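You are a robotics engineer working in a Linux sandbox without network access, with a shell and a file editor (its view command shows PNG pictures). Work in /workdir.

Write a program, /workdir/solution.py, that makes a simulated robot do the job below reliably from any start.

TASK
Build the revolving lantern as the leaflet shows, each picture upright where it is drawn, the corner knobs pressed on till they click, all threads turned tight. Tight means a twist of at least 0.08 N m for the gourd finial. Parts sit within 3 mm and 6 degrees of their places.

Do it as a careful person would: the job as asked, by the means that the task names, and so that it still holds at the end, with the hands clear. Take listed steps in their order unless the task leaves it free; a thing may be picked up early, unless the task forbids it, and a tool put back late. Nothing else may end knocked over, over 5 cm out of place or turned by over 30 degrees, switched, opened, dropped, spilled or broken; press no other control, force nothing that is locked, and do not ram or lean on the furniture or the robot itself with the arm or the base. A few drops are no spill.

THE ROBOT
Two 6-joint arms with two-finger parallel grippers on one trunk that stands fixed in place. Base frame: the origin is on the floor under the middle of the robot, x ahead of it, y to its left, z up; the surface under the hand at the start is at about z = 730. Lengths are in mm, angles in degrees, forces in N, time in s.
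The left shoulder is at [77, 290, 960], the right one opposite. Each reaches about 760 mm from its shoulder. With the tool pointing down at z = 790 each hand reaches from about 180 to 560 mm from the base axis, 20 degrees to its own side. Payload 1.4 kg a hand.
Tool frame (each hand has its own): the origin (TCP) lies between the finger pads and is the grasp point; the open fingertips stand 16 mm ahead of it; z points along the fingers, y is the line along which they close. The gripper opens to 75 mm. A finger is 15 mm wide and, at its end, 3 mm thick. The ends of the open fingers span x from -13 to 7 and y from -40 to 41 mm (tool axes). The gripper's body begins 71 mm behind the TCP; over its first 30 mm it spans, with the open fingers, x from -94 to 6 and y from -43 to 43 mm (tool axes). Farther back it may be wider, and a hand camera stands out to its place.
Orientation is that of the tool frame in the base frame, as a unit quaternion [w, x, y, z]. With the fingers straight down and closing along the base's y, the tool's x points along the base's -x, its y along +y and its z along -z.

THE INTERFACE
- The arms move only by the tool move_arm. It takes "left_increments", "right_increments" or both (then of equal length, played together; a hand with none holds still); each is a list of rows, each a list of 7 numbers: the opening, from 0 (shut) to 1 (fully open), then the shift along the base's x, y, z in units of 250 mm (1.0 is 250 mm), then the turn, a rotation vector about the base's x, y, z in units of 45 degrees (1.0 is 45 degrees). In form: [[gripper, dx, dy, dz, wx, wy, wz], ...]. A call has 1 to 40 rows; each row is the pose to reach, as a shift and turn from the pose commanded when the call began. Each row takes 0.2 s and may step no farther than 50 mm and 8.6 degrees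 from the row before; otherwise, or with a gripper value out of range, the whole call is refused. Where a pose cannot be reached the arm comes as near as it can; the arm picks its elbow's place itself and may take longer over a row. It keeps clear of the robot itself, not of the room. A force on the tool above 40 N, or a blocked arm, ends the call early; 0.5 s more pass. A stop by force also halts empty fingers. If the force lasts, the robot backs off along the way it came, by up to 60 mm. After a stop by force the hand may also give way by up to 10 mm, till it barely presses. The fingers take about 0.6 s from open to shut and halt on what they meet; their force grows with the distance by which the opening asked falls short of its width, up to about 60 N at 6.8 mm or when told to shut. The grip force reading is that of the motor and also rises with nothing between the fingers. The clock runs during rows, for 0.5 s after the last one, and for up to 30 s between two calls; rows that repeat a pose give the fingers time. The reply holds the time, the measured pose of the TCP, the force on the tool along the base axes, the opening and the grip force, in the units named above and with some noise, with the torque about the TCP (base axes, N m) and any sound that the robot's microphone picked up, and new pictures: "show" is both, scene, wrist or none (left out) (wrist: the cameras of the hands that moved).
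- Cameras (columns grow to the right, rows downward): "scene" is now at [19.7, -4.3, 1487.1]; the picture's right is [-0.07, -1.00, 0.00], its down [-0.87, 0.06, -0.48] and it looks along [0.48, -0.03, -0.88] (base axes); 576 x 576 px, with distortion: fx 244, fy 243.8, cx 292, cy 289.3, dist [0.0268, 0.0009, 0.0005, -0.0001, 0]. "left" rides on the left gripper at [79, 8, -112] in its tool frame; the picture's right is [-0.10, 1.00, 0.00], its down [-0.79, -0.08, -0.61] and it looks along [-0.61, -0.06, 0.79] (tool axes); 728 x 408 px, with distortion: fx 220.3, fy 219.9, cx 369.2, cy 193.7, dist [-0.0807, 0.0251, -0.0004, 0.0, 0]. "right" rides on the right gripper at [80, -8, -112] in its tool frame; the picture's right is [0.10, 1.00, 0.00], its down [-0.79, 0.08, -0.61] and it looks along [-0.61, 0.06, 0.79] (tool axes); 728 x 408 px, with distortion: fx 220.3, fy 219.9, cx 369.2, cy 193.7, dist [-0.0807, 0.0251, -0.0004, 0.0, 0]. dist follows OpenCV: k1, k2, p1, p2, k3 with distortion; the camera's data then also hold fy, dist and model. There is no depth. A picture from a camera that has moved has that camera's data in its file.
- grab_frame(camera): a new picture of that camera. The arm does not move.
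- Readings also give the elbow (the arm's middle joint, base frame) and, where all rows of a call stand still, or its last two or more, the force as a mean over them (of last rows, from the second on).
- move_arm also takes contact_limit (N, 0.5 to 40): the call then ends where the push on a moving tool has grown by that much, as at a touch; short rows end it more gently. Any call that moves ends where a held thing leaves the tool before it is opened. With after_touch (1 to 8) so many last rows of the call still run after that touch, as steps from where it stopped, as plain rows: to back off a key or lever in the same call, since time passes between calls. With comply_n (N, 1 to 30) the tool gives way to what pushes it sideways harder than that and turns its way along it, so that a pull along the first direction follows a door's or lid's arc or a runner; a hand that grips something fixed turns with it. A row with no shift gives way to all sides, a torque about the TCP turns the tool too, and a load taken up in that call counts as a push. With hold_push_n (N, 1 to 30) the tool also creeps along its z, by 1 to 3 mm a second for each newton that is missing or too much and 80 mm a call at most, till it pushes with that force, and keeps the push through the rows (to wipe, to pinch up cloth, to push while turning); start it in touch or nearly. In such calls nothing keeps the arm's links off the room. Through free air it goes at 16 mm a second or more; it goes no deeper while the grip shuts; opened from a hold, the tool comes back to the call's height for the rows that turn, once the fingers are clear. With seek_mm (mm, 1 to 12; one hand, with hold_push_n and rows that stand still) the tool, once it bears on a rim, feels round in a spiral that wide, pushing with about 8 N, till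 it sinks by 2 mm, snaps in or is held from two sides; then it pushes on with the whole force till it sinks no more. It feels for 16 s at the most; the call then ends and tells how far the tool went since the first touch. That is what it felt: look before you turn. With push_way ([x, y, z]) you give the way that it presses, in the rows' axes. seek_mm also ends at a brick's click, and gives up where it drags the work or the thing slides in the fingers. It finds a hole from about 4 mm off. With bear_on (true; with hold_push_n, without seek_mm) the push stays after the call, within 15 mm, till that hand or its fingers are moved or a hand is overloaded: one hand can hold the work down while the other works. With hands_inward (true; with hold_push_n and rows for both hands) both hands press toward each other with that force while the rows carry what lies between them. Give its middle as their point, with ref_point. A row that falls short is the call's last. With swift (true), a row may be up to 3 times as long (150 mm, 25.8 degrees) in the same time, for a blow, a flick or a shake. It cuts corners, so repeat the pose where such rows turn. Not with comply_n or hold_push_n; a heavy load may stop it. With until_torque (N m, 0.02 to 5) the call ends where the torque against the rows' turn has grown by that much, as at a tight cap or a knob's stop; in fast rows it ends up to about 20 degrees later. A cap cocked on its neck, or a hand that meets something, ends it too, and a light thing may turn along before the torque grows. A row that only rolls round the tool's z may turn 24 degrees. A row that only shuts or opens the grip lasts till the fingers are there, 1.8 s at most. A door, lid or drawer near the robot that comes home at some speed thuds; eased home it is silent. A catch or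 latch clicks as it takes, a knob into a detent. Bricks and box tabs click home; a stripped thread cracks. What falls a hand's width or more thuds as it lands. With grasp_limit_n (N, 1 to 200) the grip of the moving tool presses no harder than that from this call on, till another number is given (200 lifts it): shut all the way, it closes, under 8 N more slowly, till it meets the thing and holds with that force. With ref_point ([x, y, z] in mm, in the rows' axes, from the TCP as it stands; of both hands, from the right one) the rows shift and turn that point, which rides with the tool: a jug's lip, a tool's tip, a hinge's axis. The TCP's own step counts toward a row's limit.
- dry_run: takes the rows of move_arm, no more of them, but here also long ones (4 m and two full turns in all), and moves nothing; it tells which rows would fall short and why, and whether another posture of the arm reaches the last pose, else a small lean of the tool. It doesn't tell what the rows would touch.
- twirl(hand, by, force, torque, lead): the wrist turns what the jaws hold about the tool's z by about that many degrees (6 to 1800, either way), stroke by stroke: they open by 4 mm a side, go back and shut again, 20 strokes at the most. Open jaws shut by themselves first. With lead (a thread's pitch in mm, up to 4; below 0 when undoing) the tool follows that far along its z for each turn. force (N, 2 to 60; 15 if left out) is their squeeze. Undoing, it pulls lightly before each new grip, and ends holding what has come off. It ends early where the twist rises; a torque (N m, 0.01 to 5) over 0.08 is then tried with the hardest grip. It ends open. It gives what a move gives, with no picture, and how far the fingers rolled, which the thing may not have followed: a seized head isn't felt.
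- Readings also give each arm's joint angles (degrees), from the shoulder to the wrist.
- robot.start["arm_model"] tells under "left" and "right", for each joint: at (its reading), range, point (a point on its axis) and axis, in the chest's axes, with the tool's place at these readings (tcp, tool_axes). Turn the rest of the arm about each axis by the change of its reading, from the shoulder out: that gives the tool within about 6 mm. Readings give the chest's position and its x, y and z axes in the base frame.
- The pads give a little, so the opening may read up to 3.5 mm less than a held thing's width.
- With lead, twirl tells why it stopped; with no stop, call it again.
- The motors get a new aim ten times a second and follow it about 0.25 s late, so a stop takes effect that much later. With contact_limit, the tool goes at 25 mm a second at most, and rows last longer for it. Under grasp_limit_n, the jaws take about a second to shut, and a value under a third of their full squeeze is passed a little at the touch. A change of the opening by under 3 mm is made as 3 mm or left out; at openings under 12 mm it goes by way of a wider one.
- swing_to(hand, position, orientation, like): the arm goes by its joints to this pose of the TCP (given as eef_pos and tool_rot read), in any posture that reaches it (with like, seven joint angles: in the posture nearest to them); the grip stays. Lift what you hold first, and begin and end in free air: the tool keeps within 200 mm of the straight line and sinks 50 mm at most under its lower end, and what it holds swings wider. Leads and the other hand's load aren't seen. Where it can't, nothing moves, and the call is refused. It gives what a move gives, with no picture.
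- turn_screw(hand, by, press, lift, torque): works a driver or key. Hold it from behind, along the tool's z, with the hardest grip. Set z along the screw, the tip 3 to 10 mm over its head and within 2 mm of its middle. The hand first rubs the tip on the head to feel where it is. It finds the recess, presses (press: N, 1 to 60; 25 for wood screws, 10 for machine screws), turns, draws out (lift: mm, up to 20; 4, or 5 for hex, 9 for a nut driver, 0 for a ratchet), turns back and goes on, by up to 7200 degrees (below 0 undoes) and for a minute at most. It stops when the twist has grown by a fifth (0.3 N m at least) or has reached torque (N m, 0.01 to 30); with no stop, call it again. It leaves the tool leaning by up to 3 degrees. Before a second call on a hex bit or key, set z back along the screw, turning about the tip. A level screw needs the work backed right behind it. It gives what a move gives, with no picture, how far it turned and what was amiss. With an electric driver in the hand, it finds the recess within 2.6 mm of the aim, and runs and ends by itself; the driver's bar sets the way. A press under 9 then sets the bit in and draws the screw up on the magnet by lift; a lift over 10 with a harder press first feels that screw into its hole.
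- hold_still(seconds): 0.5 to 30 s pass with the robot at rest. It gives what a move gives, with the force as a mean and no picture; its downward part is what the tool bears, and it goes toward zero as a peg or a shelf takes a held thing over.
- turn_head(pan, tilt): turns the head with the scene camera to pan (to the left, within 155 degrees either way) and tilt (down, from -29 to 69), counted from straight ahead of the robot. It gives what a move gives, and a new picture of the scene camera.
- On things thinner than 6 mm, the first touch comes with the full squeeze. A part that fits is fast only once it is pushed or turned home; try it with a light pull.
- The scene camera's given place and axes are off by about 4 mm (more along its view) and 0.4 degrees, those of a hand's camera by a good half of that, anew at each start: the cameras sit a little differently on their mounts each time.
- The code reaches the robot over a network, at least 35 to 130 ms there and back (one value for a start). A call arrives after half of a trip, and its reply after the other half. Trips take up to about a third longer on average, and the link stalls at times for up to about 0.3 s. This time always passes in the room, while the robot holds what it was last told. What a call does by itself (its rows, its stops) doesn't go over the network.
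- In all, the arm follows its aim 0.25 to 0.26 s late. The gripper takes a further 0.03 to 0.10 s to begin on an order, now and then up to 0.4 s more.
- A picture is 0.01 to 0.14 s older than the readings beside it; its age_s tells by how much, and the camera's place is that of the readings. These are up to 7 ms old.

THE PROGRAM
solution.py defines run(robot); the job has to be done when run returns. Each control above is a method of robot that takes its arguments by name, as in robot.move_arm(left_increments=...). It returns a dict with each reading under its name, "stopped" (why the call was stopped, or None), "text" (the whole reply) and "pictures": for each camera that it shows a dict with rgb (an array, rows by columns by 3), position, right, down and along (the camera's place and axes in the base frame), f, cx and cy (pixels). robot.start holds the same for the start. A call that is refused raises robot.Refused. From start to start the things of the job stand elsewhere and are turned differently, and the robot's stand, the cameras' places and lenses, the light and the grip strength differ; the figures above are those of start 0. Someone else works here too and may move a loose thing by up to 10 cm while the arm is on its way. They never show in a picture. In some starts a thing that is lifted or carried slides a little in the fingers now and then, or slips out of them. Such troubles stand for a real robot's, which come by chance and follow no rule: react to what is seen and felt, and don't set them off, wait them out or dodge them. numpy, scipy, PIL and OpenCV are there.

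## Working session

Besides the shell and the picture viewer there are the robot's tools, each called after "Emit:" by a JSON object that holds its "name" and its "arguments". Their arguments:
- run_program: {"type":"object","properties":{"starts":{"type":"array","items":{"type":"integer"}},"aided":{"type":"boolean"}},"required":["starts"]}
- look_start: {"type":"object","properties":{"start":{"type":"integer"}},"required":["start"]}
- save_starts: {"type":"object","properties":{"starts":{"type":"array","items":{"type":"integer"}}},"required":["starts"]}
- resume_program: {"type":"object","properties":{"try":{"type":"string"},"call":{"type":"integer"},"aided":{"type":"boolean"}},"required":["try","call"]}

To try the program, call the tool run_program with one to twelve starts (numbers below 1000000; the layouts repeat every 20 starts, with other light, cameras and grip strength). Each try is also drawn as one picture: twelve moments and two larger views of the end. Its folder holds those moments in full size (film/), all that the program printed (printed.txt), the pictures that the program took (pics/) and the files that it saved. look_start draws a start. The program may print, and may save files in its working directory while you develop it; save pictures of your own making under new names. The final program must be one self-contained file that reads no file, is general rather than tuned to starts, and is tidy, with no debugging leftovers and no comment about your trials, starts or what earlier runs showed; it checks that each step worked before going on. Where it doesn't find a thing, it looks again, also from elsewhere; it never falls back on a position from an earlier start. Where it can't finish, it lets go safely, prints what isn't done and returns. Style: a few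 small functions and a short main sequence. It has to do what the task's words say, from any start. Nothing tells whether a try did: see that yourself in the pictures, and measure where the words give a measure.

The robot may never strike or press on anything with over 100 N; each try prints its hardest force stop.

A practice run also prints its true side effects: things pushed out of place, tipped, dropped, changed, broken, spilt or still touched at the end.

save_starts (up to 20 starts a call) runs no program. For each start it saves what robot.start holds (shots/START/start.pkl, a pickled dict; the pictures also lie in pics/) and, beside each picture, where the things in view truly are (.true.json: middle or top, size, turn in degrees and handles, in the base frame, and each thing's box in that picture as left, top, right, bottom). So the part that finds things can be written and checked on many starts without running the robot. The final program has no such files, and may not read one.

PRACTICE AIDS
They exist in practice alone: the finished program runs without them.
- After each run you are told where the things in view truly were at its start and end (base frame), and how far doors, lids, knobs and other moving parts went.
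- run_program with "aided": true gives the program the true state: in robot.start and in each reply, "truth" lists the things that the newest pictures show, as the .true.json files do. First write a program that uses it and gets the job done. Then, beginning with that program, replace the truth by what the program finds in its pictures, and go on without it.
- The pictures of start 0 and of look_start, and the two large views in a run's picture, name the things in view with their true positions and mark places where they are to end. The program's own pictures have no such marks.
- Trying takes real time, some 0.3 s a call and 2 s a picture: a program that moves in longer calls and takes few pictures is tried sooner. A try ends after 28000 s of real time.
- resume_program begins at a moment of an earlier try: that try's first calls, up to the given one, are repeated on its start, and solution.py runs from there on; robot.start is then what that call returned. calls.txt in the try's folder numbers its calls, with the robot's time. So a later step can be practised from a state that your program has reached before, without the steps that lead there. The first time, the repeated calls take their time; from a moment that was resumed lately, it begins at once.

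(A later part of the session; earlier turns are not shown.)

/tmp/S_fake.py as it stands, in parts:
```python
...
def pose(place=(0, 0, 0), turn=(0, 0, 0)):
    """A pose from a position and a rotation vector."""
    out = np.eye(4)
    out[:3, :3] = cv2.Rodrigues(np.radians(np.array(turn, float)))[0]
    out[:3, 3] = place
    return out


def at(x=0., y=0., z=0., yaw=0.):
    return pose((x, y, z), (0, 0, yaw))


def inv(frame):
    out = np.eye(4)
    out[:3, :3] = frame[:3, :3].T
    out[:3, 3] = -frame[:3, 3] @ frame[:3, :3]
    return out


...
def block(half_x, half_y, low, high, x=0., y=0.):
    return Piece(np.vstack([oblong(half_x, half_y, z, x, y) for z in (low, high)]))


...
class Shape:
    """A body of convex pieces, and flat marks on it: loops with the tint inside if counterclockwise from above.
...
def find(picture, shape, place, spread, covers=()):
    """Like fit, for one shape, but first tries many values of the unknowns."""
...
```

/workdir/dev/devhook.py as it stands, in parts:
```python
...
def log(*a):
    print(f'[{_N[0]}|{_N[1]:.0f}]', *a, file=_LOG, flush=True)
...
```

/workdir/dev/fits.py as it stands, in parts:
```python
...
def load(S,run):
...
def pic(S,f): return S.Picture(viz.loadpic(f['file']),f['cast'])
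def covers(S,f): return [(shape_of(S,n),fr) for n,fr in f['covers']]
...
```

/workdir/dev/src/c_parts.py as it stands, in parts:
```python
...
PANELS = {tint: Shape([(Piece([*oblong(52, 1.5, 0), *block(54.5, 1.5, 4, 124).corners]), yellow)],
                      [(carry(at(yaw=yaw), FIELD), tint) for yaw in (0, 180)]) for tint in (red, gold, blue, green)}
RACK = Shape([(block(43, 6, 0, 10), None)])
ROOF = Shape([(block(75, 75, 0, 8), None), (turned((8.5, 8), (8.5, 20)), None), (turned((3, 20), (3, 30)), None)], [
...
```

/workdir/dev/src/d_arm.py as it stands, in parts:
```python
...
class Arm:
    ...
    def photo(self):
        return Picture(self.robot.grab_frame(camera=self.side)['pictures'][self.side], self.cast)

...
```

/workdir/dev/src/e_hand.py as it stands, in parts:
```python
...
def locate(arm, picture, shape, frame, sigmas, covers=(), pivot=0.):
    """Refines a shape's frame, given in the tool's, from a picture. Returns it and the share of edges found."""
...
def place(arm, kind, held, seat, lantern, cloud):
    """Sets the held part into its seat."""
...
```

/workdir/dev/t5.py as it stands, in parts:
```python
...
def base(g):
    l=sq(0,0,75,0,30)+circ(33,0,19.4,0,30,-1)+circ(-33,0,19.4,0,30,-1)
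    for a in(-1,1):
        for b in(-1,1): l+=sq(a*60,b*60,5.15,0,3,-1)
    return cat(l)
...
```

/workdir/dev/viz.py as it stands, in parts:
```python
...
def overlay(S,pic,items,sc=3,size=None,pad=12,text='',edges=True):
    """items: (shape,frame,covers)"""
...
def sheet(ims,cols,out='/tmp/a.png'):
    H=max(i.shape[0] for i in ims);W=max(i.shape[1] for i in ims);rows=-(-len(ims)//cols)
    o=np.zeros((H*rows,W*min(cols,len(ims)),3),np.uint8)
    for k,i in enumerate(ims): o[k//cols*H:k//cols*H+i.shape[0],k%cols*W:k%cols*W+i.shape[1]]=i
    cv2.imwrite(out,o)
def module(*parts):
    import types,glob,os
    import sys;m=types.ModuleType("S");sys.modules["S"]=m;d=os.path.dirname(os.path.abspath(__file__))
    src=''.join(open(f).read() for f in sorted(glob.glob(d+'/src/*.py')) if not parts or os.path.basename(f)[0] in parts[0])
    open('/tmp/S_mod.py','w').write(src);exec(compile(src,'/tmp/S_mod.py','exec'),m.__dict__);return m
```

```bash
cd /workdir/dev; cat src/e_hand.py xlib.py x7.py devhook.py build.sh lg.sh state.sh
```

```text
# ---------------------------------------------------------------- handling a part

PINCH = (2, 0, 9)


@dataclasses.dataclass
class Kind:
    """How a kind of part is handled; heights are in its own frame."""
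    name: str
    shape: Shape
    period: float       # it is gripped and set alike after this turn about z
    pinch: float        # height of the grip
    width: float        # what the jaws then hold
    opening: float
    squeeze: float
    pitches: tuple      # how far the fingers may lean from the vertical, the best first
    depth: float        # how far it goes down into its seat
    lean: float = .3    # how crooked it may stand
    holder: Shape = Shape([])
    aside: float = 0.   # how far from its side it is looked at
    shifts: tuple = ((0, 0),)   # other places of the grip, ahead and up
    skirt: float = 0.   # how far it reaches down past the part of it that enters


def aim(point, yaw, pitch=0., back=0., lean=0.):
    """The tool's pose with the fingertips' pinch on a point or back from it, pitched towards yaw."""
    return at(*point, yaw) @ pose(turn=(lean, -pitch, 0)) @ DOWN @ at(z=-back) @ at(*-np.array(PINCH))


def locate(arm, picture, shape, frame, sigmas, covers=(), pivot=0.):
    """Refines a shape's frame, given in the tool's, from a picture. Returns it and the share of edges found."""
    back = inv(arm.lens())

    def moved(x):
        return frame @ at(z=pivot) @ pose(x[:3], x[3:]) @ at(z=-pivot)

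    covers = [(cover, back @ place) for cover, place in [*covers, *hand(arm.width)]]
    x, _, share = find(picture, shape, lambda x: back @ moved(x), np.diag(np.square(sigmas)), covers)
    log('locate', round(share, 2), x)
    return moved(x), share


def effort(arm, goals, cloud, width, strict):
    """How awkward it is for the arm to take these poses in turn."""
    total, angles = 0, None
    for goal in goals:
        angles, miss = arm.solve(goal, angles)
        room = np.minimum(angles - arm.limits[:, 0], arm.limits[:, 1] - angles)
        total += strict * miss + (np.maximum(10 - room, 0) ** 2).sum() / 10 + abs(angles[5]) / 60
        if miss > 15:
            return total + 1000
        total += max(12 - arm.gap(arm.chain(angles + arm.offsets())[0], cloud, width), 0) ** 2
    return total


def plans(arm, kind, frame, seat, cloud):
    """Ways to grip a part and to set it, the easiest first: effort, grip, seat as turned, and the side to look from."""
    found, yaws = [], np.arange(0, 360, max(kind.period, 30))
    for rank, pitch in enumerate(kind.pitches):
        for place, (along, up) in enumerate(kind.shifts):
            if found and min(found)[0] < 3 * (rank + place) + 5:
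                continue
            grips = [at(yaw=yaw) @ aim((along, 0, kind.pinch + up), 0, pitch) for yaw in yaws]
            sets = [effort(arm, [seat @ at(z=rise) @ grip for rise in (kind.depth + kind.skirt + 22, 0)],
                           cloud, kind.width + 12, 80) for grip in grips]
            for yaw, grip in zip(yaws, grips) if min(sets) < 1000 else ():
                take = effort(arm, [frame @ grip, at(z=18) @ frame @ grip], cloud, kind.opening, 15)
                look, aside = min((effort(arm, [frame @ grip @ at(0, side, -70)], cloud, kind.opening, 3), side)
                                  for side in {kind.aside, -kind.aside})
                found.append((take + look / 2 + min(sets) + 3 * (rank + place), len(found), grip,
                              seat @ at(yaw=yaws[np.argmin(sets)] - yaw), aside,
                              np.round([take, look, min(sets), pitch, along, up, wrap(yaw + yaw_of(frame)), wrap(yaws[np.argmin(sets)] + yaw_of(seat))]).astype(int)))
    return sorted(found)


def pick(arm, kind, frame, grip, aside, cloud, covers):
    """Lifts the part that stands about at frame, and returns its frame in the tool's."""
    arm.opening = kind.opening
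    arm.swing(arm.solve(frame @ grip @ at(0, aside, -70))[0], cloud)
    tool, free = arm.tool(), 3 if kind.period > 15 or kind.holder.solids else .01
    seen, share = locate(arm, arm.photo(), kind.shape + kind.holder, inv(tool) @ frame,
                         (6, 6, 1, kind.lean, min(kind.lean, 1) if kind.period < 180 else .2, free), [(shape, inv(tool) @ place) for shape, place in covers])
    frame = tool @ seen
    goal = frame @ grip
    arm.stoop(goal, rise=70, axis=-goal[:3, 2])
    log('at grip', (inv(goal) @ arm.tool())[:3, 3], turn_of(inv(goal) @ arm.tool()))
    width = arm.grip(0, grasp_limit_n=kind.squeeze)
    held = inv(arm.tool()) @ frame
    if kind.period > 15:
        held = at(*PINCH) @ pose(turn=turn_of(inv(held @ grip)) * (1, 0, 1)) @ at(*-np.array(PINCH)) @ held
    held[1, 3] -= carry(held, carry(grip, PINCH))[1]
    log('gripped', kind.name, width, arm.reply[arm.side + '_gripper_force'], (inv(goal) @ arm.tool())[:3, 3])
    if abs(width - kind.width + .7) > 2:
        raise Trouble('missed')
    arm.move(at(z=25) @ goal, 6)
    held, share = locate(arm, arm.photo(), kind.shape, held, (1, .7, 1, .6, .6, .6), pivot=kind.pinch)
    arm.load = [(kind.shape, held)]
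    return held, frame


def regard(arm, kind, held, lantern, sigmas):
    """Looks at the lantern and at the part in the hand, and returns that part's frame in the tool's."""
    picture = arm.photo()
    held, share = locate(arm, picture, kind.shape, held, sigmas, [(lantern, inv(arm.tool()) @ arm.site())], kind.pinch)
    arm.load = [(kind.shape, held)]
    arm.sight(picture, lantern, arm.load, drift=.5)
    return held


def place(arm, kind, held, seat, lantern, cloud):
    """Sets the held part into its seat."""
    def goal(rise):
        return arm.site() @ at(z=rise) @ seat @ inv(held)

    def miss():
        return inv(arm.site() @ seat) @ arm.tool() @ held

    arm.swing(arm.solve(goal(kind.depth + kind.skirt + 26))[0], cloud)
    if kind.skirt:
        held = regard(arm, kind, held, lantern, (.5, .5, .5, .4, .4, .4))
        arm.move(goal(kind.depth + 26), 8)
    for attempt in range(4):
        aimed = goal(kind.depth + 6)
        arm.stoop(aimed)
        slip = carry(arm.tool() @ held, (0, 0, kind.skirt)) - carry(aimed @ held, (0, 0, kind.skirt))
        held = regard(arm, kind, held, lantern, (.5, .5, .5, .4, .4, .4))
        log('hover', slip, miss()[:3, 3], turn_of(miss()))
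        sink = min(kind.depth, 36)
        arm.stoop(at(*-.3 * slip[:2]) @ goal(kind.depth), sink + 3, rise=24)
        log('down', miss()[:3, 3], turn_of(miss()), arm.reply[arm.side + '_ft_force'])
        if miss()[2, 3] < kind.depth - sink + 5:
            break
        held = regard(arm, kind, held, lantern, (1, 1, 1, 1, 1, 1))
        log('stuck', miss()[:3, 3], turn_of(miss()))
        if kind.name in ('knob', 'finial') and miss()[2, 3] < kind.depth - 2:
            break
        arm.move(at(z=kind.depth + 14 - miss()[2, 3]) @ arm.tool(), 4)
    else:
        raise Trouble('stuck')
    if sink < kind.depth:
        arm.move(goal(-3), 8, free=False)
        log('down', miss()[:3, 3], turn_of(miss()), arm.reply[arm.side + '_ft_force'])
    return held


KINDS = {kind.name: kind for kind in (
    Kind('candle', CANDLE, 15, 24, 38, 58, 15, (0, 15, -15, 30, -25), 12),
    Kind('spindle', SPINDLE, 15, 78, 12, 36, 30, (20, 10, 30, 0, 40, -10), 12, 1., SPINDLE_HOLDER),
    Kind('drum', DRUM, 15, 61, 14, 32, 20, (0, 15, 30, 45), 23, skirt=53),
    Kind('wheel', WHEEL, 15, 16, 14, 32, 20, (0, 15, 30), 12),
    Kind('post', POST, 90, 108, 18, 40, 40, (20, 30, 10, 0, 40), 12, 1., POST_HOLDER, shifts=((0, 0), (0, 15))),
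    *(Kind(name, PANELS[tint], 180, 113, 3, 28, 30, (30, 37, 44, 50, 23), 148, 3., RACK, 60, ((0, 0), (12, 0), (-20, 0)))
      for name, tint in (('star', red), ('carp', gold), ('moon', blue), ('lotus', green))),
    Kind('roof', ROOF, 90, 17, 16.5, 36, 50, (0, 15, 30, 40), 22),
    Kind('knob', KNOB, 15, 12, 18, 38, 40, (0, 10, 20, 30, 40, -10), 14),
    Kind('finial', FINIAL, 15, 12, 24.5, 44, 20, (0,), 10))}


PARK = np.array([-40, 5, 85, 80, 90, -20.])
NAMES = {'tin candle': 'candle', 'lantern spindle': 'spindle', 'paper shadow drum': 'drum', 'foil vane wheel': 'wheel', 'bamboo post': 'post',
         'lantern roof': 'roof', 'corner knob': 'knob', 'gourd finial': 'finial'}
def truths(reply):
    T = {}
    for t in reply.get('truth', []): T.setdefault(t['name'], []).append(t)
    return T
def tframe(t): return at(*t['centre'][:2], t['foot_top_z'][0], t['yaw'])
def things(T):
    out = {}
    for n, ts in T.items():
        if n == 'lantern base': continue
        for i, t in enumerate(sorted(ts, key=lambda t: t['centre'][0] - t['centre'][1] * .3)):
            if 'panel' in n: out[n.split()[1]] = (n.split()[1], tframe(t))
            else: out[NAMES[n] + str(i)] = (NAMES[n], tframe(t))
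    for i in range(4): out[f'knob{i}'] = ('knob', out[f'post{i}'][1] @ at(58, 0, 0))
    if 'finial0' not in out: out['finial0'] = ('finial', at(0, -52) @ out['spindle0'][1])
    return out
def cloud_of(W, but=None, a=None):
    c = [np.zeros((0, 3))] + [carry(f, KINDS[n if k == 'panel' else k].shape.cloud) for n, (k, f) in W.items() if n != but]
    if a is not None: c.append(carry(a.site(), BASE.cloud))
    return np.vstack(c)
def learn(a, views, cloud, shape=BASE, drift=0.):
    for yaw, pitch, back, lean in views:
        g = aim(a.site()[:3, 3], yaw, pitch, back, lean)
        q, miss = a.solve(g)
        if miss > 25 or a.gap(g, cloud, 75) < 20: log('skip', yaw, pitch, back, miss); continue
        a.swing(q, cloud); a.sight(a.photo(), shape, drift=drift)
def shift_base(a, x, y, cloud):
    s = a.site(); turn = -wrap(yaw_of(s), 90)
    best = None
    for yaw in (wrap(yaw_of(s) + 90 + 180 * k) for k in (0, 1)):
        for pitch in (0, 10, -10, 20, -20):
            g = aim((*s[:2, 3], DECK - 2), yaw, pitch); h = at(x, y, 0, turn) @ at(*-s[:2, 3]) @ g
            miss = max(a.solve(f)[1] for f in (g, h, at(z=25) @ g))
            if best is None or miss + abs(pitch) * .01 < best[0]: best = miss + abs(pitch) * .01, g, h
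    log('shift', best[0]); _, g, h = best
    a.opening = 50; a.swing(a.solve(at(z=35) @ g)[0], cloud); a.sight(a.photo(), BASE)
    g = a.site() @ inv(s) @ g; a.move(g, 6)
    log('width', a.grip(0, grasp_limit_n=25))
    a.move(at(z=6) @ g, 3); a.move(at(z=6) @ h, 18); a.move(h, 2); a.grip(45); a.move(at(z=50) @ h, 12)
    a.expect(at(x, y, DECK, yaw_of(s) + turn), 4, 2); a.sight(a.photo(), BASE)
def setup(robot):
    T = truths(robot.start); B = T['lantern base'][0]
    L, R = Arm(robot, 'left'), Arm(robot, 'right')
    for a in (L, R): a.swing(PARK)
    r = robot.grab_frame(camera='scene'); T = truths(r); log({n: len(t) for n, t in T.items()}); W = things(T); cloud = cloud_of(W)
    R.expect(at(*B['centre'][:2], DECK, B['yaw']), 3, 1)
    learn(R, [(20, 15, 150, 0), (70, 15, 110, 10), (-30, 15, 110, -10)], cloud)
    shift_base(R, max(W['candle0'][1][0, 3] - 5, 340), -55, cloud)
    learn(R, [(30, 25, 90, 0), (90, 0, 80, 10), (-50, 0, 110, -10)], cloud)
    R.swing(PARK, cloud)
    L.expect(R.site(), 3, 1)
    learn(L, [(-40, 15, 180, 0), (0, 20, 150, -10), (-90, 10, 140, 10), (20, 0, 80, 0), (-20, 25, 80, 0)], cloud)
    for a in (L, R): log(a.side, a.errors, np.sqrt(np.diag(a.spread)))
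    return L, R, W
def save(L, R, W, name='state.pkl'):
    _pk.dump({a.side: {k: v for k, v in vars(a).items() if k not in ('robot', 'reply', 'load')} for a in (L, R)} | {'W': W}, open(name, 'wb'))
    log('SAVED', name, max(L.reply['t'], R.reply['t']))
def restore(robot):
    import base64
    st = _pk.loads(base64.b64decode(STATE)); arms = []
    for side in ('left', 'right'):
        a = Arm.__new__(Arm); vars(a).update(st[side]); a.robot, a.reply, a.load = robot, robot.start, []; arms.append(a)
    return *arms, st['W']
def offs(a, seat, held):
    f = inv(a.site() @ seat) @ a.tool() @ held; return np.r_[f[:3, 3], turn_of(f)]
JOBS = [('candle0', at(33, 0, -12)), ('candle1', at(-33, 0, -12)), ('spindle0', at(0, 0, -12)), ('drum0', at(0, 0, 34)), ('wheel0', at(0, 0, 98)),
        ('post0', at(60, -60, -12)), ('post1', at(-60, -60, -12)), ('post2', at(60, 60, -12)), ('post3', at(-60, 60, -12)),
        ('star', at(60, 0, 0, 90)), ('lotus', at(0, -60, 0)), ('moon', at(-60, 0, 0, 90)), ('carp', at(0, 60, 0)), ('roof0', at(0, 0, 126)),
        ('knob0', at(-60, 60, 134)), ('knob1', at(60, 60, 134)), ('knob2', at(-60, -60, 134)), ('knob3', at(60, -60, 134)), ('finial0', at(0, 0, 146))]
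def sound(a): return [l for l in a.reply['text'].split('\n') if 'sound' in l or 'click' in l]
def run(robot):
    L, R, W = restore(robot); lantern = BASE
    for name, seat in JOBS:
        k = name[:-1] if name[-1].isdigit() else name; kind = KINDS[k]
        if name in W:
            frame = W.pop(name)[1]; a, o = (R, L) if frame[1, 3] < 0 else (L, R); log('=====', name)
            cloud = np.vstack([cloud_of(W), carry(a.site(), lantern.cloud)]); both = np.vstack([cloud, carry(frame, kind.shape.cloud)])
            if np.abs(o.read - PARK).max() > 10:
                o.swing(PARK, both); a.expect(a.site(), 2, 1)
                a.swing(a.solve(aim(a.site()[:3, 3] + (0, 0, 210), 45 if a is R else -45, 5))[0], both); a.sight(a.photo(), lantern)
            cost, _, grip, seat, aside, info = plans(a, kind, frame, a.site() @ seat, cloud)[0]; seat = inv(a.site()) @ seat; log('plan', round(cost), info)
            held, frame = pick(a, kind, frame, grip, aside, both, [(KINDS[n if kk == 'panel' else kk].shape, f) for n, (kk, f) in W.items() if norm(f[:3, 3] - frame[:3, 3]) < 160])
            held = place(a, kind, held, seat, lantern, cloud)
            if k == 'knob':
                for f in (6, 10, 14, 18, 22, 26, 30):
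                    a.press(held[:3, 3], [f - 3, f]); log('press', f, offs(a, seat, held), a.reply[a.side + '_ft_force'], sound(a))
                    if sound(a): break
                a.press(held[:3, 3], [f * .7, f * .4, 0])
            if k == 'finial':
                save(L, R, W, 'fin.pkl'); return
            a.follow([a.read], free=False)
            a.load = []; a.grip(kind.width + 12); a.move(at(z=25) @ a.tool(), 8); a.move(a.tool() @ at(z=-50))
            pic = a.photo(); a.sight(pic, lantern, [(kind.shape, inv(a.tool()) @ a.site() @ seat)], drift=1)
            _, share = locate(a, pic, kind.shape, inv(a.tool()) @ a.site() @ seat, (1, 1, 3, 1, 1, 1), [(lantern, inv(a.tool()) @ a.site())])
            if share < .25: return
            save(L, R, W, f'state{_N[0]}.pkl')
        lantern = lantern + kind.shape.moved(seat, k in ('post', 'roof') or kind.aside > 0)


# ================= development hooks =================
import os as _os, threading as _th, pickle as _pk, traceback as _tb, time as _time
np.set_printoptions(precision=2, suppress=True, linewidth=220)
_LOG = open('log.txt', 'w')
_N = [0, 0.]
def log(*a):
    print(f'[{_N[0]}|{_N[1]:.0f}]', *a, file=_LOG, flush=True)
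def _bark():
    log('WATCHDOG'); _os._exit(3)
_t = _th.Timer(WATCH, _bark); _t.daemon = True; _t.start()
_find = find; _FITS = []
def _name(shape):
    return next((n for n, v in globals().items() if v is shape), None) or next((f'FINGERS[{i}]' for i in (0, 1) if FINGERS[i] is shape), shape)
def find(picture, shape, place, spread, covers=(), **k):
    out = _find(picture, shape, place, spread, covers, **k)
    f0 = place(np.zeros(len(spread))); J = np.array([np.r_[(c := inv(f0) @ place(s))[:3, 3], turn_of(c)] for s in .1 * np.eye(len(spread))]) / .1
    nm = _name(shape)
    _FITS.append(dict(call=_N[0], eye=picture.eye, shape=nm if isinstance(nm, str) else 'LANTERN' if len(spread) > 6 else 'PART', solids=[(p.corners, t and t.__name__) for p, t in shape.solids], marks=[(l, t.__name__) for l, t in shape.marks], prior=f0, post=place(out[0]), spread=J.T @ spread @ J, cov=J.T @ out[1] @ J, share=out[2],
                      covers=[(_name(c) if isinstance(_name(c), str) else [p.corners for p in c.pieces], f) for c, f in covers]))
    _pk.dump(_FITS, open('fits.pkl', 'wb'))
    return out
_note = Arm.note; _WR = []
def _n(s, r):
    _note(s, r); _WR.append((_N[0], s.side, s.sent.copy(), s.read.copy(), s.chain(s.read)[1], np.r_[r[s.side + '_ft_force'], r[s.side + '_ft_torque']])); _pk.dump(_WR, open('wrench.pkl', 'wb'))
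Arm.note = _n
class _Robot:
    def __init__(s, r): s._r = r; s.start = r.start; s.Refused = r.Refused
    def __getattr__(s, n):
        f = getattr(s._r, n)
        def call(*a, **k):
            r = f(*a, **k); _N[0] += 1; _N[1] = r.get('t', _N[1])
            extra = [l for l in r.get('text', '').split('\n') if l and not any(l.startswith(p) for p in ('t:', 'left_', 'right_', 'chest', 'head pan', 'left joints', 'right joints')) and n != 'grab_frame']
            if extra: log('   TEXT', n, ' | '.join(extra)[:400])
            return r
        return call
_run = run
def run(robot):
    t0 = _time.time()
    try:
        _run(_Robot(robot))
    except Exception:
        log(_tb.format_exc()); print(_tb.format_exc()[-300:])
    log('real', _time.time() - t0, 'cpu', _time.process_time())
#!/bin/bash
# build.sh parts-glob "main.py ..." [watchdog seconds]
cd /workdir/dev; { cat src/$1*.py; [ -n "$2" ] && cat $2; echo; echo "WATCH = ${3:-900}"; cat devhook.py; } > ../solution.py; python3 -m py_compile ../solution.py
#!/bin/bash
# lg.sh run [grep -v pattern]
cut -c1-${W:-190} /workdir/runs/$1*/log.txt | sed 's/\(sight [a-z]* [0-9.]*\) \[.* \([-0-9.]\+ \+[-0-9.]\+ \+[-0-9.]\+\) *\]/\1 \2/' | grep -v "joints allow" | grep -v "${2:-zzzz}" | sed 's/  */ /g'
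#!/bin/bash
python3 -c "
import base64,sys;print('\n\nSTATE = %r'%base64.b64encode(open('/workdir/runs/$1/${2:-state.pkl}','rb').read()).decode())" > /workdir/dev/st.py
```

```bash
cd /workdir/dev; ./lg.sh 019 "swing" | head -60; cat fits.py; ls ../runs/019_start0 ../runs/019_start0/pics | head -50
```

```text
[0|0] ===== star
[0|0] plan 30 [ 3 5 15 44 12 0 89 -91]
[3|515] locate 0.88 [ 2.68 6.07 -0.07 -3.51 0.02 -1.03]
[4|520] stoop [-1 1 1 -1 1 -1] [-0.02 -0.25 0.1 -0.04 0.19 -0.11]
[4|520] at grip [1.55 0.23 0.87] [-0.28 0.13 0.14]
[5|523] gripped star 2.5 31.5 [ 2.02 -0.22 1.61]
[7|526] locate 0.57 [ 0.26 2.65 0.03 0.19 0.21 -2.62]
[10|539] stoop [ 1 -1 1 -1 1 1] [ 0.14 -0.03 -0.17 -0. -0.29 0.23]
[11|539] locate 0.88 [ 0.05 1.22 -0.02 0.19 0. -1.21]
[11|539] sight left 0.73 349.05 -61.57 -0.93
[11|539] hover [ 2.04 2.88 -1.65] [ 4.12 0.09 150.92] [ 0.17 -0.6 -1. ]
[12|545] down [ 0.6 -0.13 107.45] [-0.05 -0.22 0.25] [7.5, -3.8, 1.6]
[13|549] down [ 0.19 -0.4 7.14] [-0.43 0.06 -0.03] [-0.1, -0.2, 5.2]
[18|558] sight left 0.73 348.94 -61.4 -0.98
[18|558] locate 0.5 [ 0.03 0.92 0.07 -1.99 0.07 -1.66]
[18|558] SAVED state18.pkl 557.9
[18|558] ===== lotus
[18|558] plan 42 [ 4 18 17 50 12 0 89 -1]
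[21|569] locate 0.72 [ 6.02 7.26 -0.17 -3.12 0.05 -1.23]
[22|574] stoop [-1 1 1 -1 1 -1] [-0.08 -0.02 0.03 0.24 -0.01 -0.22]
[22|574] at grip [ 1.15 -0.98 0.22] [ 0.11 0. -0.24]
[23|577] gripped lotus 2.5 31.2 [ 1.91 -0.27 1.05]
[25|580] locate 0.66 [ 0.13 2.35 -0.05 0.16 0.23 -2.47]
[27|588] stoop [ 1 -1 1 -1 1 1] [ 0.02 0.14 -0.57 0.54 0.09 0.03]
[28|588] locate 0.59 [ 0.01 0.35 -0.16 -0.02 0.06 -0.44]
[28|588] sight left 0.31 351.86 -61.25 -0.57
[28|588] hover [ 0.84 -0.45 -1.11] [ -1.12 0.61 153.03] [ 0.08 0.25 -0.32]
[29|594] down [ -6.78 6.51 126.37] [2.06 1.71 0.37] [3.7, -7.3, 5.3]
[30|594] locate 0.6 [-0.03 0.07 1.26 -0.06 -1.05 -0.14]
[30|594] sight left 0.28 351.15 -61.45 -0.52
[30|594] stuck [ -4.7 6.43 127.59] [2.01 0.66 0.21]
[32|601] stoop [ 1 -1 1 -1 1 1] [ 0.02 -0.41 0.53 -0.36 0.09 -0.03]
[33|601] locate 0.63 [ 0.01 0.08 0.19 0.16 -0.11 -0.04]
[33|601] sight left 0.28 352.48 -61.45 -0.26
[33|601] hover [-0.21 -0.25 -0.24] [ 0.44 0.65 153.96] [ 0.13 -0.24 -0.03]
[34|607] down [ -7.11 6.28 126.48] [2.26 1.79 0.41] [2.6, -7.3, 4.9]
[35|607] locate 0.58 [ 0.06 -0.1 1.4 -0.04 -1.21 0.05]
[35|607] sight left 0.26 353.35 -62.13 -0.64
[35|607] stuck [ -4.62 6.08 127.82] [2.23 0.58 0.44]
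[37|614] stoop [ 1 -1 1 -1 1 1] [ 0.2 -0.14 0.39 -0.06 0.48 0.15]
[38|614] locate 0.62 [ 0.02 0.1 -0. 0.13 -0.04 -0.02]
[38|614] sight left 0.27 353.34 -61.61 -0.14
[38|614] hover [ 0.7 -1. 1.25] [ -0.61 1.35 155.25] [ 0.53 -0.2 -0. ]
[39|620] down [ -7.45 4.16 125.74] [1.85 1.96 0.56] [3.7, -6.2, 4.6]
[40|620] locate 0.56 [ 0.2 -0.14 1.95 0.03 -1.9 0.05]
[40|620] sight left 0.27 355.14 -61.37 -0.42
[40|620] stuck [ -3.45 4.06 127.61] [1.89 0.06 0.58]
[42|626] stoop [ 1 -1 1 -1 1 1] [ 0.17 -0.44 0.89 -0.56 0.24 0.09]
[43|626] locate 0.62 [ 0.04 0.15 -0. 0.18 -0.07 -0.05]
[43|626] sight left 0.32 354.35 -61.81 0.05
[43|626] hover [ 0.67 -0.34 1.11] [ -0.5 0.83 155.11] [ 0.31 -0.26 0.03]
[44|632] down [ -8.6 4.27 127.29] [1.99 2.32 0.62] [3.2, -5.2, 3.8]
[45|632] locate 0.66 [ 0.31 -0.11 1.36 -0.01 -1.46 0.01]
[45|632] sight left 0.28 355.34 -61.46 0.14
[45|632] stuck [ -5.34 4.13 128.54] [1.99 0.86 0.61]
[46|636] Traceback (most recent call last):
 File "solution.py", line 985, in run
 _run(_Robot(robot))
 ~~~~^^^^^^^^^^^^^^^
 File "solution.py", line 927, in run
"""helpers to look at recorded fits"""
import sys,glob,json,pickle,os,numpy as np,cv2,viz
np.set_printoptions(precision=2,suppress=True,linewidth=200)
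def shape_of(S,n):
    if isinstance(n,dict):
        if n['shape'] not in ('LANTERN','PART'): return eval(n['shape'],vars(S))
        return S.Shape([(S.Piece(c),t and getattr(S,t)) for c,t in n['solids']],[(l,getattr(S,t)) for l,t in n['marks']])
    return eval(n,vars(S)) if isinstance(n,str) else S.Shape([(S.Piece(c),None) for c in n])
def load(S,run):
    d=glob.glob(f'/workdir/runs/{run}*')[0];F=pickle.load(open(d+'/fits.pkl','rb'));pics=[]
    for j in sorted(glob.glob(d+'/pics/*.json')):
        if '.true' in j: continue
        pics.append((np.array(json.load(open(j))['position']),j.replace('.json','.png')))
    casts={}
    for f in F:
        f['file']=min(pics,key=lambda p:np.linalg.norm(p[0]-f['eye'][:3,3]))[1];f['run']=os.path.basename(d)
        cam=f['file'].split('_')[-1][:-4]
        if cam not in casts: casts[cam]=S.colour_cast(viz.loadpic(sorted(glob.glob(d+f'/pics/*_{cam}.png'))[0]))
        f['cast']=casts[cam]
    return F
def pic(S,f): return S.Picture(viz.loadpic(f['file']),f['cast'])
def covers(S,f): return [(shape_of(S,n),fr) for n,fr in f['covers']]
def refit(S,f,shape=None,key='prior',scale=1):
    shape=shape or shape_of(S,f);P=pic(S,f);place=lambda x:f[key]@S.pose(x[:3],x[3:])
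    x,c,sh=S.find(P,shape,place,f['spread']*scale**2+1e-6*np.eye(6),covers(S,f));return P,place(x),x,c,sh
def profile(S,P,frame,half,z0,z1,sc=8,text='',gain=1.,shape=None):
    eye=S.inv(frame)[:3,3];u=S.unit(np.cross((0,0,1.),eye));U,Z=np.meshgrid(np.arange(-half,half,1/sc),np.arange(z1,z0,-1/sc))
    im=(P.colours(P.pixels(S.carry(frame,U[...,None]*u+Z[...,None]*np.array((0,0,1.)))))*gain)[:,:,::-1].clip(0,255).astype('u1').copy()
    step=5 if sc>=5 else 10
    for z in range(int(np.ceil(z0/step))*step,int(z1),step):
        r=int((z1-z)*sc);im[min(r,len(im)-1),::6]=(0,255,255);cv2.putText(im,str(z),(0,r),0,.35,(0,255,255))
    for x in range(-int(half/step)*step,int(half),step): im[::6,int((x+half)*sc)]=(0,255,255) if x else (255,0,255)
    cv2.putText(im,text+f' el{np.degrees(np.arctan2(eye[2]-(z0+z1)/2,np.hypot(*eye[:2]))):.0f}',(25,10),0,.4,(255,255,255));return im
if __name__=='__main__':
    # fits.py run sel cols size [re]
    S=viz.module('abcde');F=load(S,sys.argv[1]);sel=sys.argv[2].split(',');cols=int(sys.argv[3]);sz=int(sys.argv[4]);ims=[]
    for i,f in enumerate(F):
        if not(sel==['all'] or str(f['call']) in sel or any(s.isalpha() and s in str(f['shape']) for s in sel)): continue
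        P=pic(S,f);fr,sh=f['post'],f['share']
        if len(sys.argv)>5: P,fr,x,c,sh=refit(S,f);print(f['call'],f['shape'][:20],round(sh,2),x,np.sqrt(np.diag(c)))
        ims.append(viz.overlay(S,P,[(shape_of(S,f),fr,covers(S,f))],size=(sz,sz),text=f"{f['call']} {os.path.basename(f['file'])[:3]} {f['shape'][:12]} {sh:.2f}"))
    viz.sheet(ims,cols)
../runs/019_start0:
calls.txt
film
film.png
fits.pkl
log.txt
pics
printed.txt
solution.py
state18.pkl
wrench.pkl

../runs/019_start0/pics:
267_left.json
267_left.png
270_left.json
270_left.png
274_left.json
274_left.png
279_left.json
279_left.png
286_left.json
286_left.png
290_left.json
290_left.png
294_left.json
294_left.png
297_left.json
297_left.png
299_left.json
299_left.png
303_left.json
303_left.png
305_left.json
305_left.png
308_left.json
308_left.png
310_left.json
310_left.png
313_left.json
313_left.png
316_left.json
316_left.png
```

```bash
cd /workdir/dev; python3 fits.py 019 3,7,11,18 3 520; cat viz.py | head -60
```

```text
import cv2,numpy as np,json
def loadpic(path):
    d=json.load(open(path.replace('.png','.json')));d['rgb']=cv2.imread(path)[:,:,::-1].copy();return d
def overlay(S,pic,items,sc=3,size=None,pad=12,text='',edges=True):
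    """items: (shape,frame,covers)"""
    U=[];M=[]
    for sh,fr,cov in items:
        P,W,T=sh.samples(pic,fr,cov)
        if not len(P): continue
        u,n=S.normals(pic,fr,P,W);U.append(u)
        for t in set(T):
            k=T==t;d,w=pic.edges(u[k],n[k],t,1.5);M+=[(a,b,c) for a,b,c in zip(u[k],d,w)]
    if not U: U=[np.array([[0,0],pic.size])]
    U=np.vstack(U);lo=np.maximum(U.min(0)-pad,0).astype(int);hi=np.minimum(U.max(0)+pad,pic.size).astype(int)
    if size: sc=min(size[0]/(hi[0]-lo[0]),size[1]/(hi[1]-lo[1]))
    im=np.ascontiguousarray(pic.rgb[lo[1]:hi[1],lo[0]:hi[0],::-1].clip(0,255).astype('u1'))
    im=cv2.resize(im,None,fx=sc,fy=sc,interpolation=cv2.INTER_CUBIC)
    for u,d,w in M:
        c=(255,0,255) if w<.25 else (0,255,0) if abs(d)<.4 else (255,255,0) if d<0 else (0,255,255)
        p=((u-lo+.5)*sc-.5);cv2.circle(im,(int(p[0]*16),int(p[1]*16)),16,c,-1,cv2.LINE_AA,4)
    if pic.size[0]!=pic.size[1]: im=cv2.rotate(im,cv2.ROTATE_180)
    if size:
        o=np.zeros((size[1]+1,size[0]+1,3),'u1');o[:im.shape[0],:im.shape[1]]=im;im=o
    cv2.putText(im,text,(2,12),0,.42,(0,0,0),3);cv2.putText(im,text,(2,12),0,.42,(255,255,255),1)
    return im
def sheet(ims,cols,out='/tmp/a.png'):
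    H=max(i.shape[0] for i in ims);W=max(i.shape[1] for i in ims);rows=-(-len(ims)//cols)
    o=np.zeros((H*rows,W*min(cols,len(ims)),3),np.uint8)
    for k,i in enumerate(ims): o[k//cols*H:k//cols*H+i.shape[0],k%cols*W:k%cols*W+i.shape[1]]=i
    cv2.imwrite(out,o)
def module(*parts):
    import types,glob,os
    import sys;m=types.ModuleType("S");sys.modules["S"]=m;d=os.path.dirname(os.path.abspath(__file__))
    src=''.join(open(f).read() for f in sorted(glob.glob(d+'/src/*.py')) if not parts or os.path.basename(f)[0] in parts[0])
    open('/tmp/S_mod.py','w').write(src);exec(compile(src,'/tmp/S_mod.py','exec'),m.__dict__);return m
```

View /tmp/a.png

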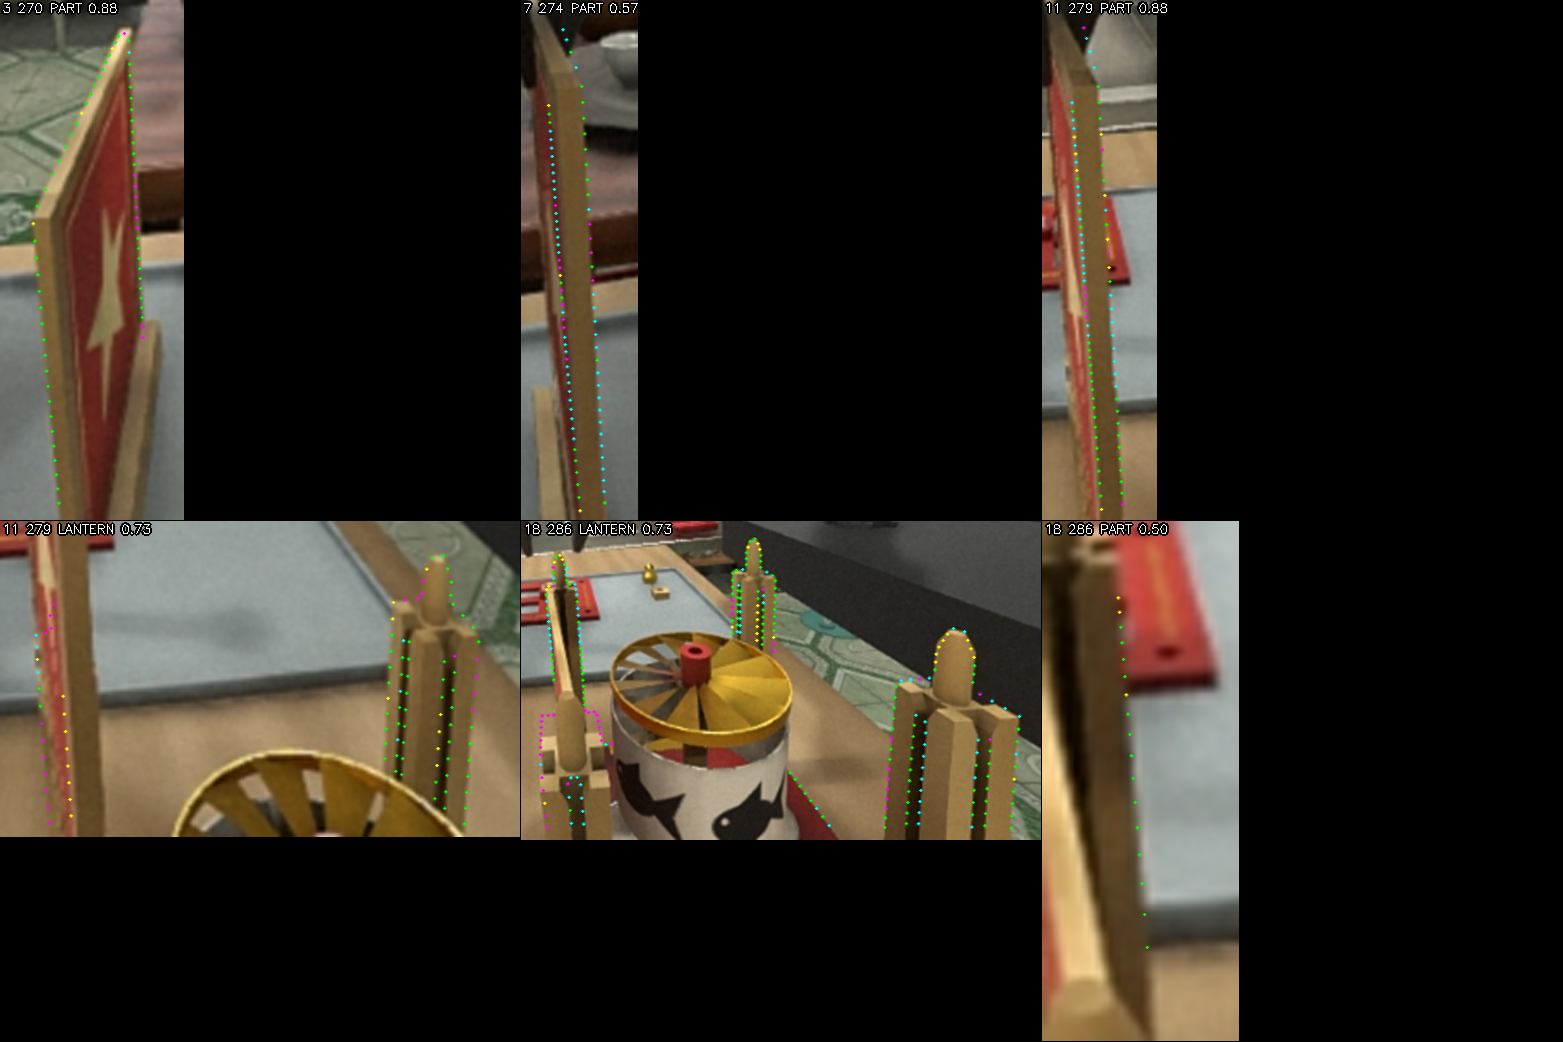

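```bash
cd /workdir/dev; cat > t12.py <<'E'
import fits,viz,numpy as np
S=viz.module('abcde');F=fits.load(S,'019');ims=[]
prior={}
for f in F:
    if f['shape']!='PART' or f['call'] not in (7,11,25,28,33): continue
    if f['call'] in (7,25): base=f['prior']
    e=S.inv(base)[:3,3]; sx=np.sign(e[0]); print('eye in panel',e)
    shape=S.Shape([(S.block(4,1.5,4,124,x=50.5*sx),S.yellow)])
    P=fits.pic(S,f); place=lambda x: base@S.at(z=113)@S.pose(x[:3],x[3:])@S.at(z=-113)
    x,c,sh=S.find(P,shape,place,np.diag(np.square([1,1,1,.3,.6,.25])),fits.covers(S,f)[-3:])
    print(f['call'],round(sh,2),x,np.sqrt(np.diag(c)))
    ims.append(viz.overlay(S,P,[(shape,place(x),fits.covers(S,f)[-3:]),(S.PANELS[S.red],place(x),[])],size=(200,800),pad=25,text=str(f['call'])))
viz.sheet(ims,6)
E
python3 t12.py
```

```text
eye in panel [128.13  -7.42 144.26]
7 0.81 [ 0.31 -0.06 -0.4  -0.    0.13  0.03] [0.95 0.23 0.56 0.1  0.53 0.24]
eye in panel [128.13  -7.42 144.26]
11 0.86 [-0.12  0.3  -0.44  0.3   0.04 -0.03] [0.95 0.24 0.54 0.11 0.53 0.24]
eye in panel [131.14  -7.45 129.57]
25 0.75 [ 0.33 -0.23 -0.71 -0.05  0.18  0.04] [0.97 0.23 0.48 0.1  0.53 0.24]
eye in panel [131.14  -7.45 129.57]
28 0.56 [ 0.48 -0.38 -0.98  0.14  0.23  0.06] [0.97 0.24 0.5  0.11 0.52 0.24]
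eye in panel [131.14  -7.45 129.57]
33 0.62 [ 0.36 -0.37  1.58  0.25 -0.6   0.06] [0.97 0.23 0.46 0.1  0.53 0.24]
```

View /tmp/a.png

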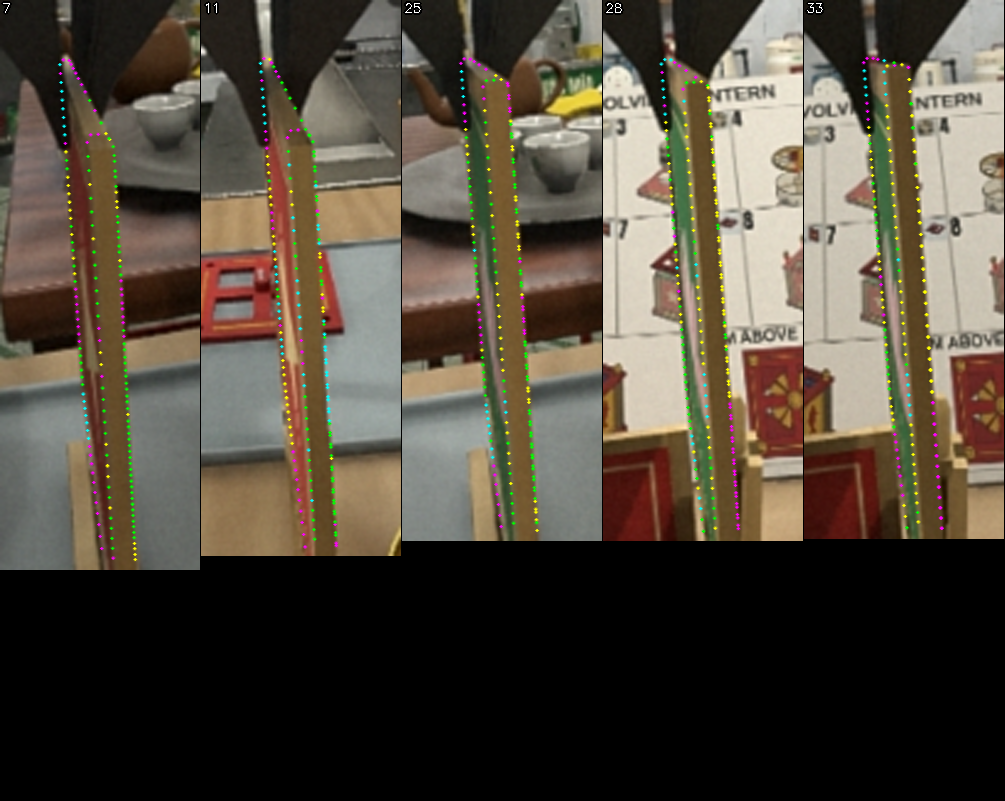

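```bash
cd /workdir/dev; python3 - <<'E'
import re
p='src/c_parts.py';s=open(p).read()
s=s.replace("RACK = Shape","STILE = Shape([(block(4, 1.5, 4, 124, x=-50.5), yellow)])\nRACK = Shape")
open(p,'w').write(s)
p='src/e_hand.py';s=open(p).read()
s=s.replace("    skirt: float = 0.   # how far it reaches down past the part of it that enters\n","    skirt: float = 0.   # how far it reaches down past the part of it that enters\n    front: Shape = None  # what the camera sees of it in the hand, if not all\n")
s=s.replace("""                found.append((take + look / 2 + min(sets) + 3 * (rank + place), len(found), grip,
                              seat @ at(yaw=yaws[np.argmin(sets)] - yaw), aside,""","""                found.append((take + look / 2 + min(sets) + 3 * (rank + place), len(found), frame @ at(yaw=yaw), grips[0],
                              seat @ at(yaw=yaws[np.argmin(sets)]), aside,""")
s=s.replace("held, share = locate(arm, arm.photo(), kind.shape, held, (1, .7, 1, .6, .6, .6), pivot=kind.pinch)","held, share = locate(arm, arm.photo(), kind.front or kind.shape, held, (1, .7, 1, .3, .6, .25), pivot=kind.pinch)")
s=s.replace("held, share = locate(arm, picture, kind.shape, held, sigmas,","held, share = locate(arm, picture, kind.front or kind.shape, held, sigmas,")
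s=s.replace("(.5, .5, .5, .4, .4, .4)","(.5, .4, .5, .2, .4, .1)").replace("(1, 1, 1, 1, 1, 1))\n        log('stuck'","(1, .4, 1, .2, 1, .1))\n        log('stuck'")
s=s.replace("((0, 0), (12, 0), (-20, 0)))","((0, 0), (12, 0), (-20, 0)), front=STILE)")
s=s.replace("(6, 6, 1, kind.lean, min(kind.lean, 1) if kind.period < 180 else .2, free)","(6, 6, 1, kind.lean, min(kind.lean, 1) if kind.period < 180 else .2, free)")
open(p,'w').write(s)
p='x7.py';s=open(p).read()
s=s.replace("cost, _, grip, seat, aside, info =","cost, _, frame, grip, seat, aside, info =")
s=s.replace("if share < .25: return","if share < .25 and not kind.aside: return")
open(p,'w').write(s)
E
./build.sh '[a-e]' "st.py xlib.py x7.py" 1500
```

```text
(no output)
```

Emit:
{"name": "resume_program", "arguments": {"try": "017_start0", "call": 218, "aided": true}}

```text
start 0: the program ran to its end; ended at 978 s after 179 calls; force stops 0; side effects: lt knob3 is still touched; picture: runs/020_start0/film.png
truly, at the start (base frame, mm): lantern base middle [406.0, -85.0, 742.0], turned 6.0 degrees; bamboo post middle [246.0, 216.0, 816.0], turned -91.0 degrees; bamboo post middle [316.0, 215.0, 816.0], turned -91.0 degrees; bamboo post middle [386.0, 214.0, 816.0], turned -91.0 degrees; bamboo post middle [456.0, 213.0, 816.0], turned -91.0 degrees; red star panel middle [321.0, 325.0, 798.0], turned -91.0 degrees; yellow carp panel middle [460.0, 323.0, 798.0], turned -91.0 degrees; blue moon panel middle [251.0, 326.0, 798.0], turned -91.0 degrees; green lotus panel middle [390.0, 324.0, 798.0], turned -91.0 degrees; tin candle middle [260.0, -290.0, 749.0], turned -90.0 degrees; tin candle middle [260.0, -365.0, 749.0], turned -90.0 degrees; lantern spindle middle [260.0, -430.0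, 797.0], turned -90.0 degrees; paper shadow drum middle [470.0, -300.0, 768.0], turned -90.0 degrees; foil vane wheel middle [357.0, -300.0, 744.0], turned -90.0 degrees; lantern roof middle [433.0, -445.0, 751.0], turned -90.0 degrees; corner knob middle [245.0, 158.0, 747.0], turned -91.0 degrees
truly, at the end (base frame, mm): lantern base middle [344.0, -56.0, 742.0], turned 0.0 degrees; bamboo post middle [405.0, -117.0, 822.0], turned -90.0 degrees; bamboo post middle [285.0, -117.0, 822.0], turned -90.0 degrees; bamboo post middle [285.0, 3.0, 822.0], turned -180.0 degrees; red star panel middle [405.0, -57.0, 816.0], turned 90.0 degrees; blue moon panel middle [285.0, -57.0, 816.0], turned 90.0 degrees; green lotus panel middle [345.0, -117.0, 816.0], turned 180.0 degrees; paper shadow drum middle [344.0, -56.0, 820.0], turned -90.0 degrees; foil vane wheel middle [344.0, -56.0, 860.0], turned 30.0 degrees; lantern roof middle [345.0, -58.0, 895.0], turned -90.0 degrees; corner knob middle [285.0, 3.0, 900.0], turned -30.0 degrees; corner knob middle [405.0, 3.0, 900.0], turned -67.0 degrees; corner knob middle [285.0, -117.0, 900.0], turned 175.0 degrees; corner knob middle [406.0, -119.0, 900.0], turned -121.0 degrees; gourd finial middle [260.0, -493.0, 753.0], turned -90.0 degrees; lantern leaflet middle [653.0, -60.0, 863.0], turned -92.0 degrees
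^^^^^^^^^^^^^^^^^^^^^^^^^^^^^^^^^^^^^^^^^^^^^^^^^^^^^^^^^^^^^^^^^^^^^^^^
  File "solution.py", line 526, in send
    raise Trouble(f'{self.side} arm stopped: {hitch}')
<run_path>.Trouble: left arm stopped: stopped in row 5 (left hand): the arm was blocked; the commanded pose is now the measured one
```

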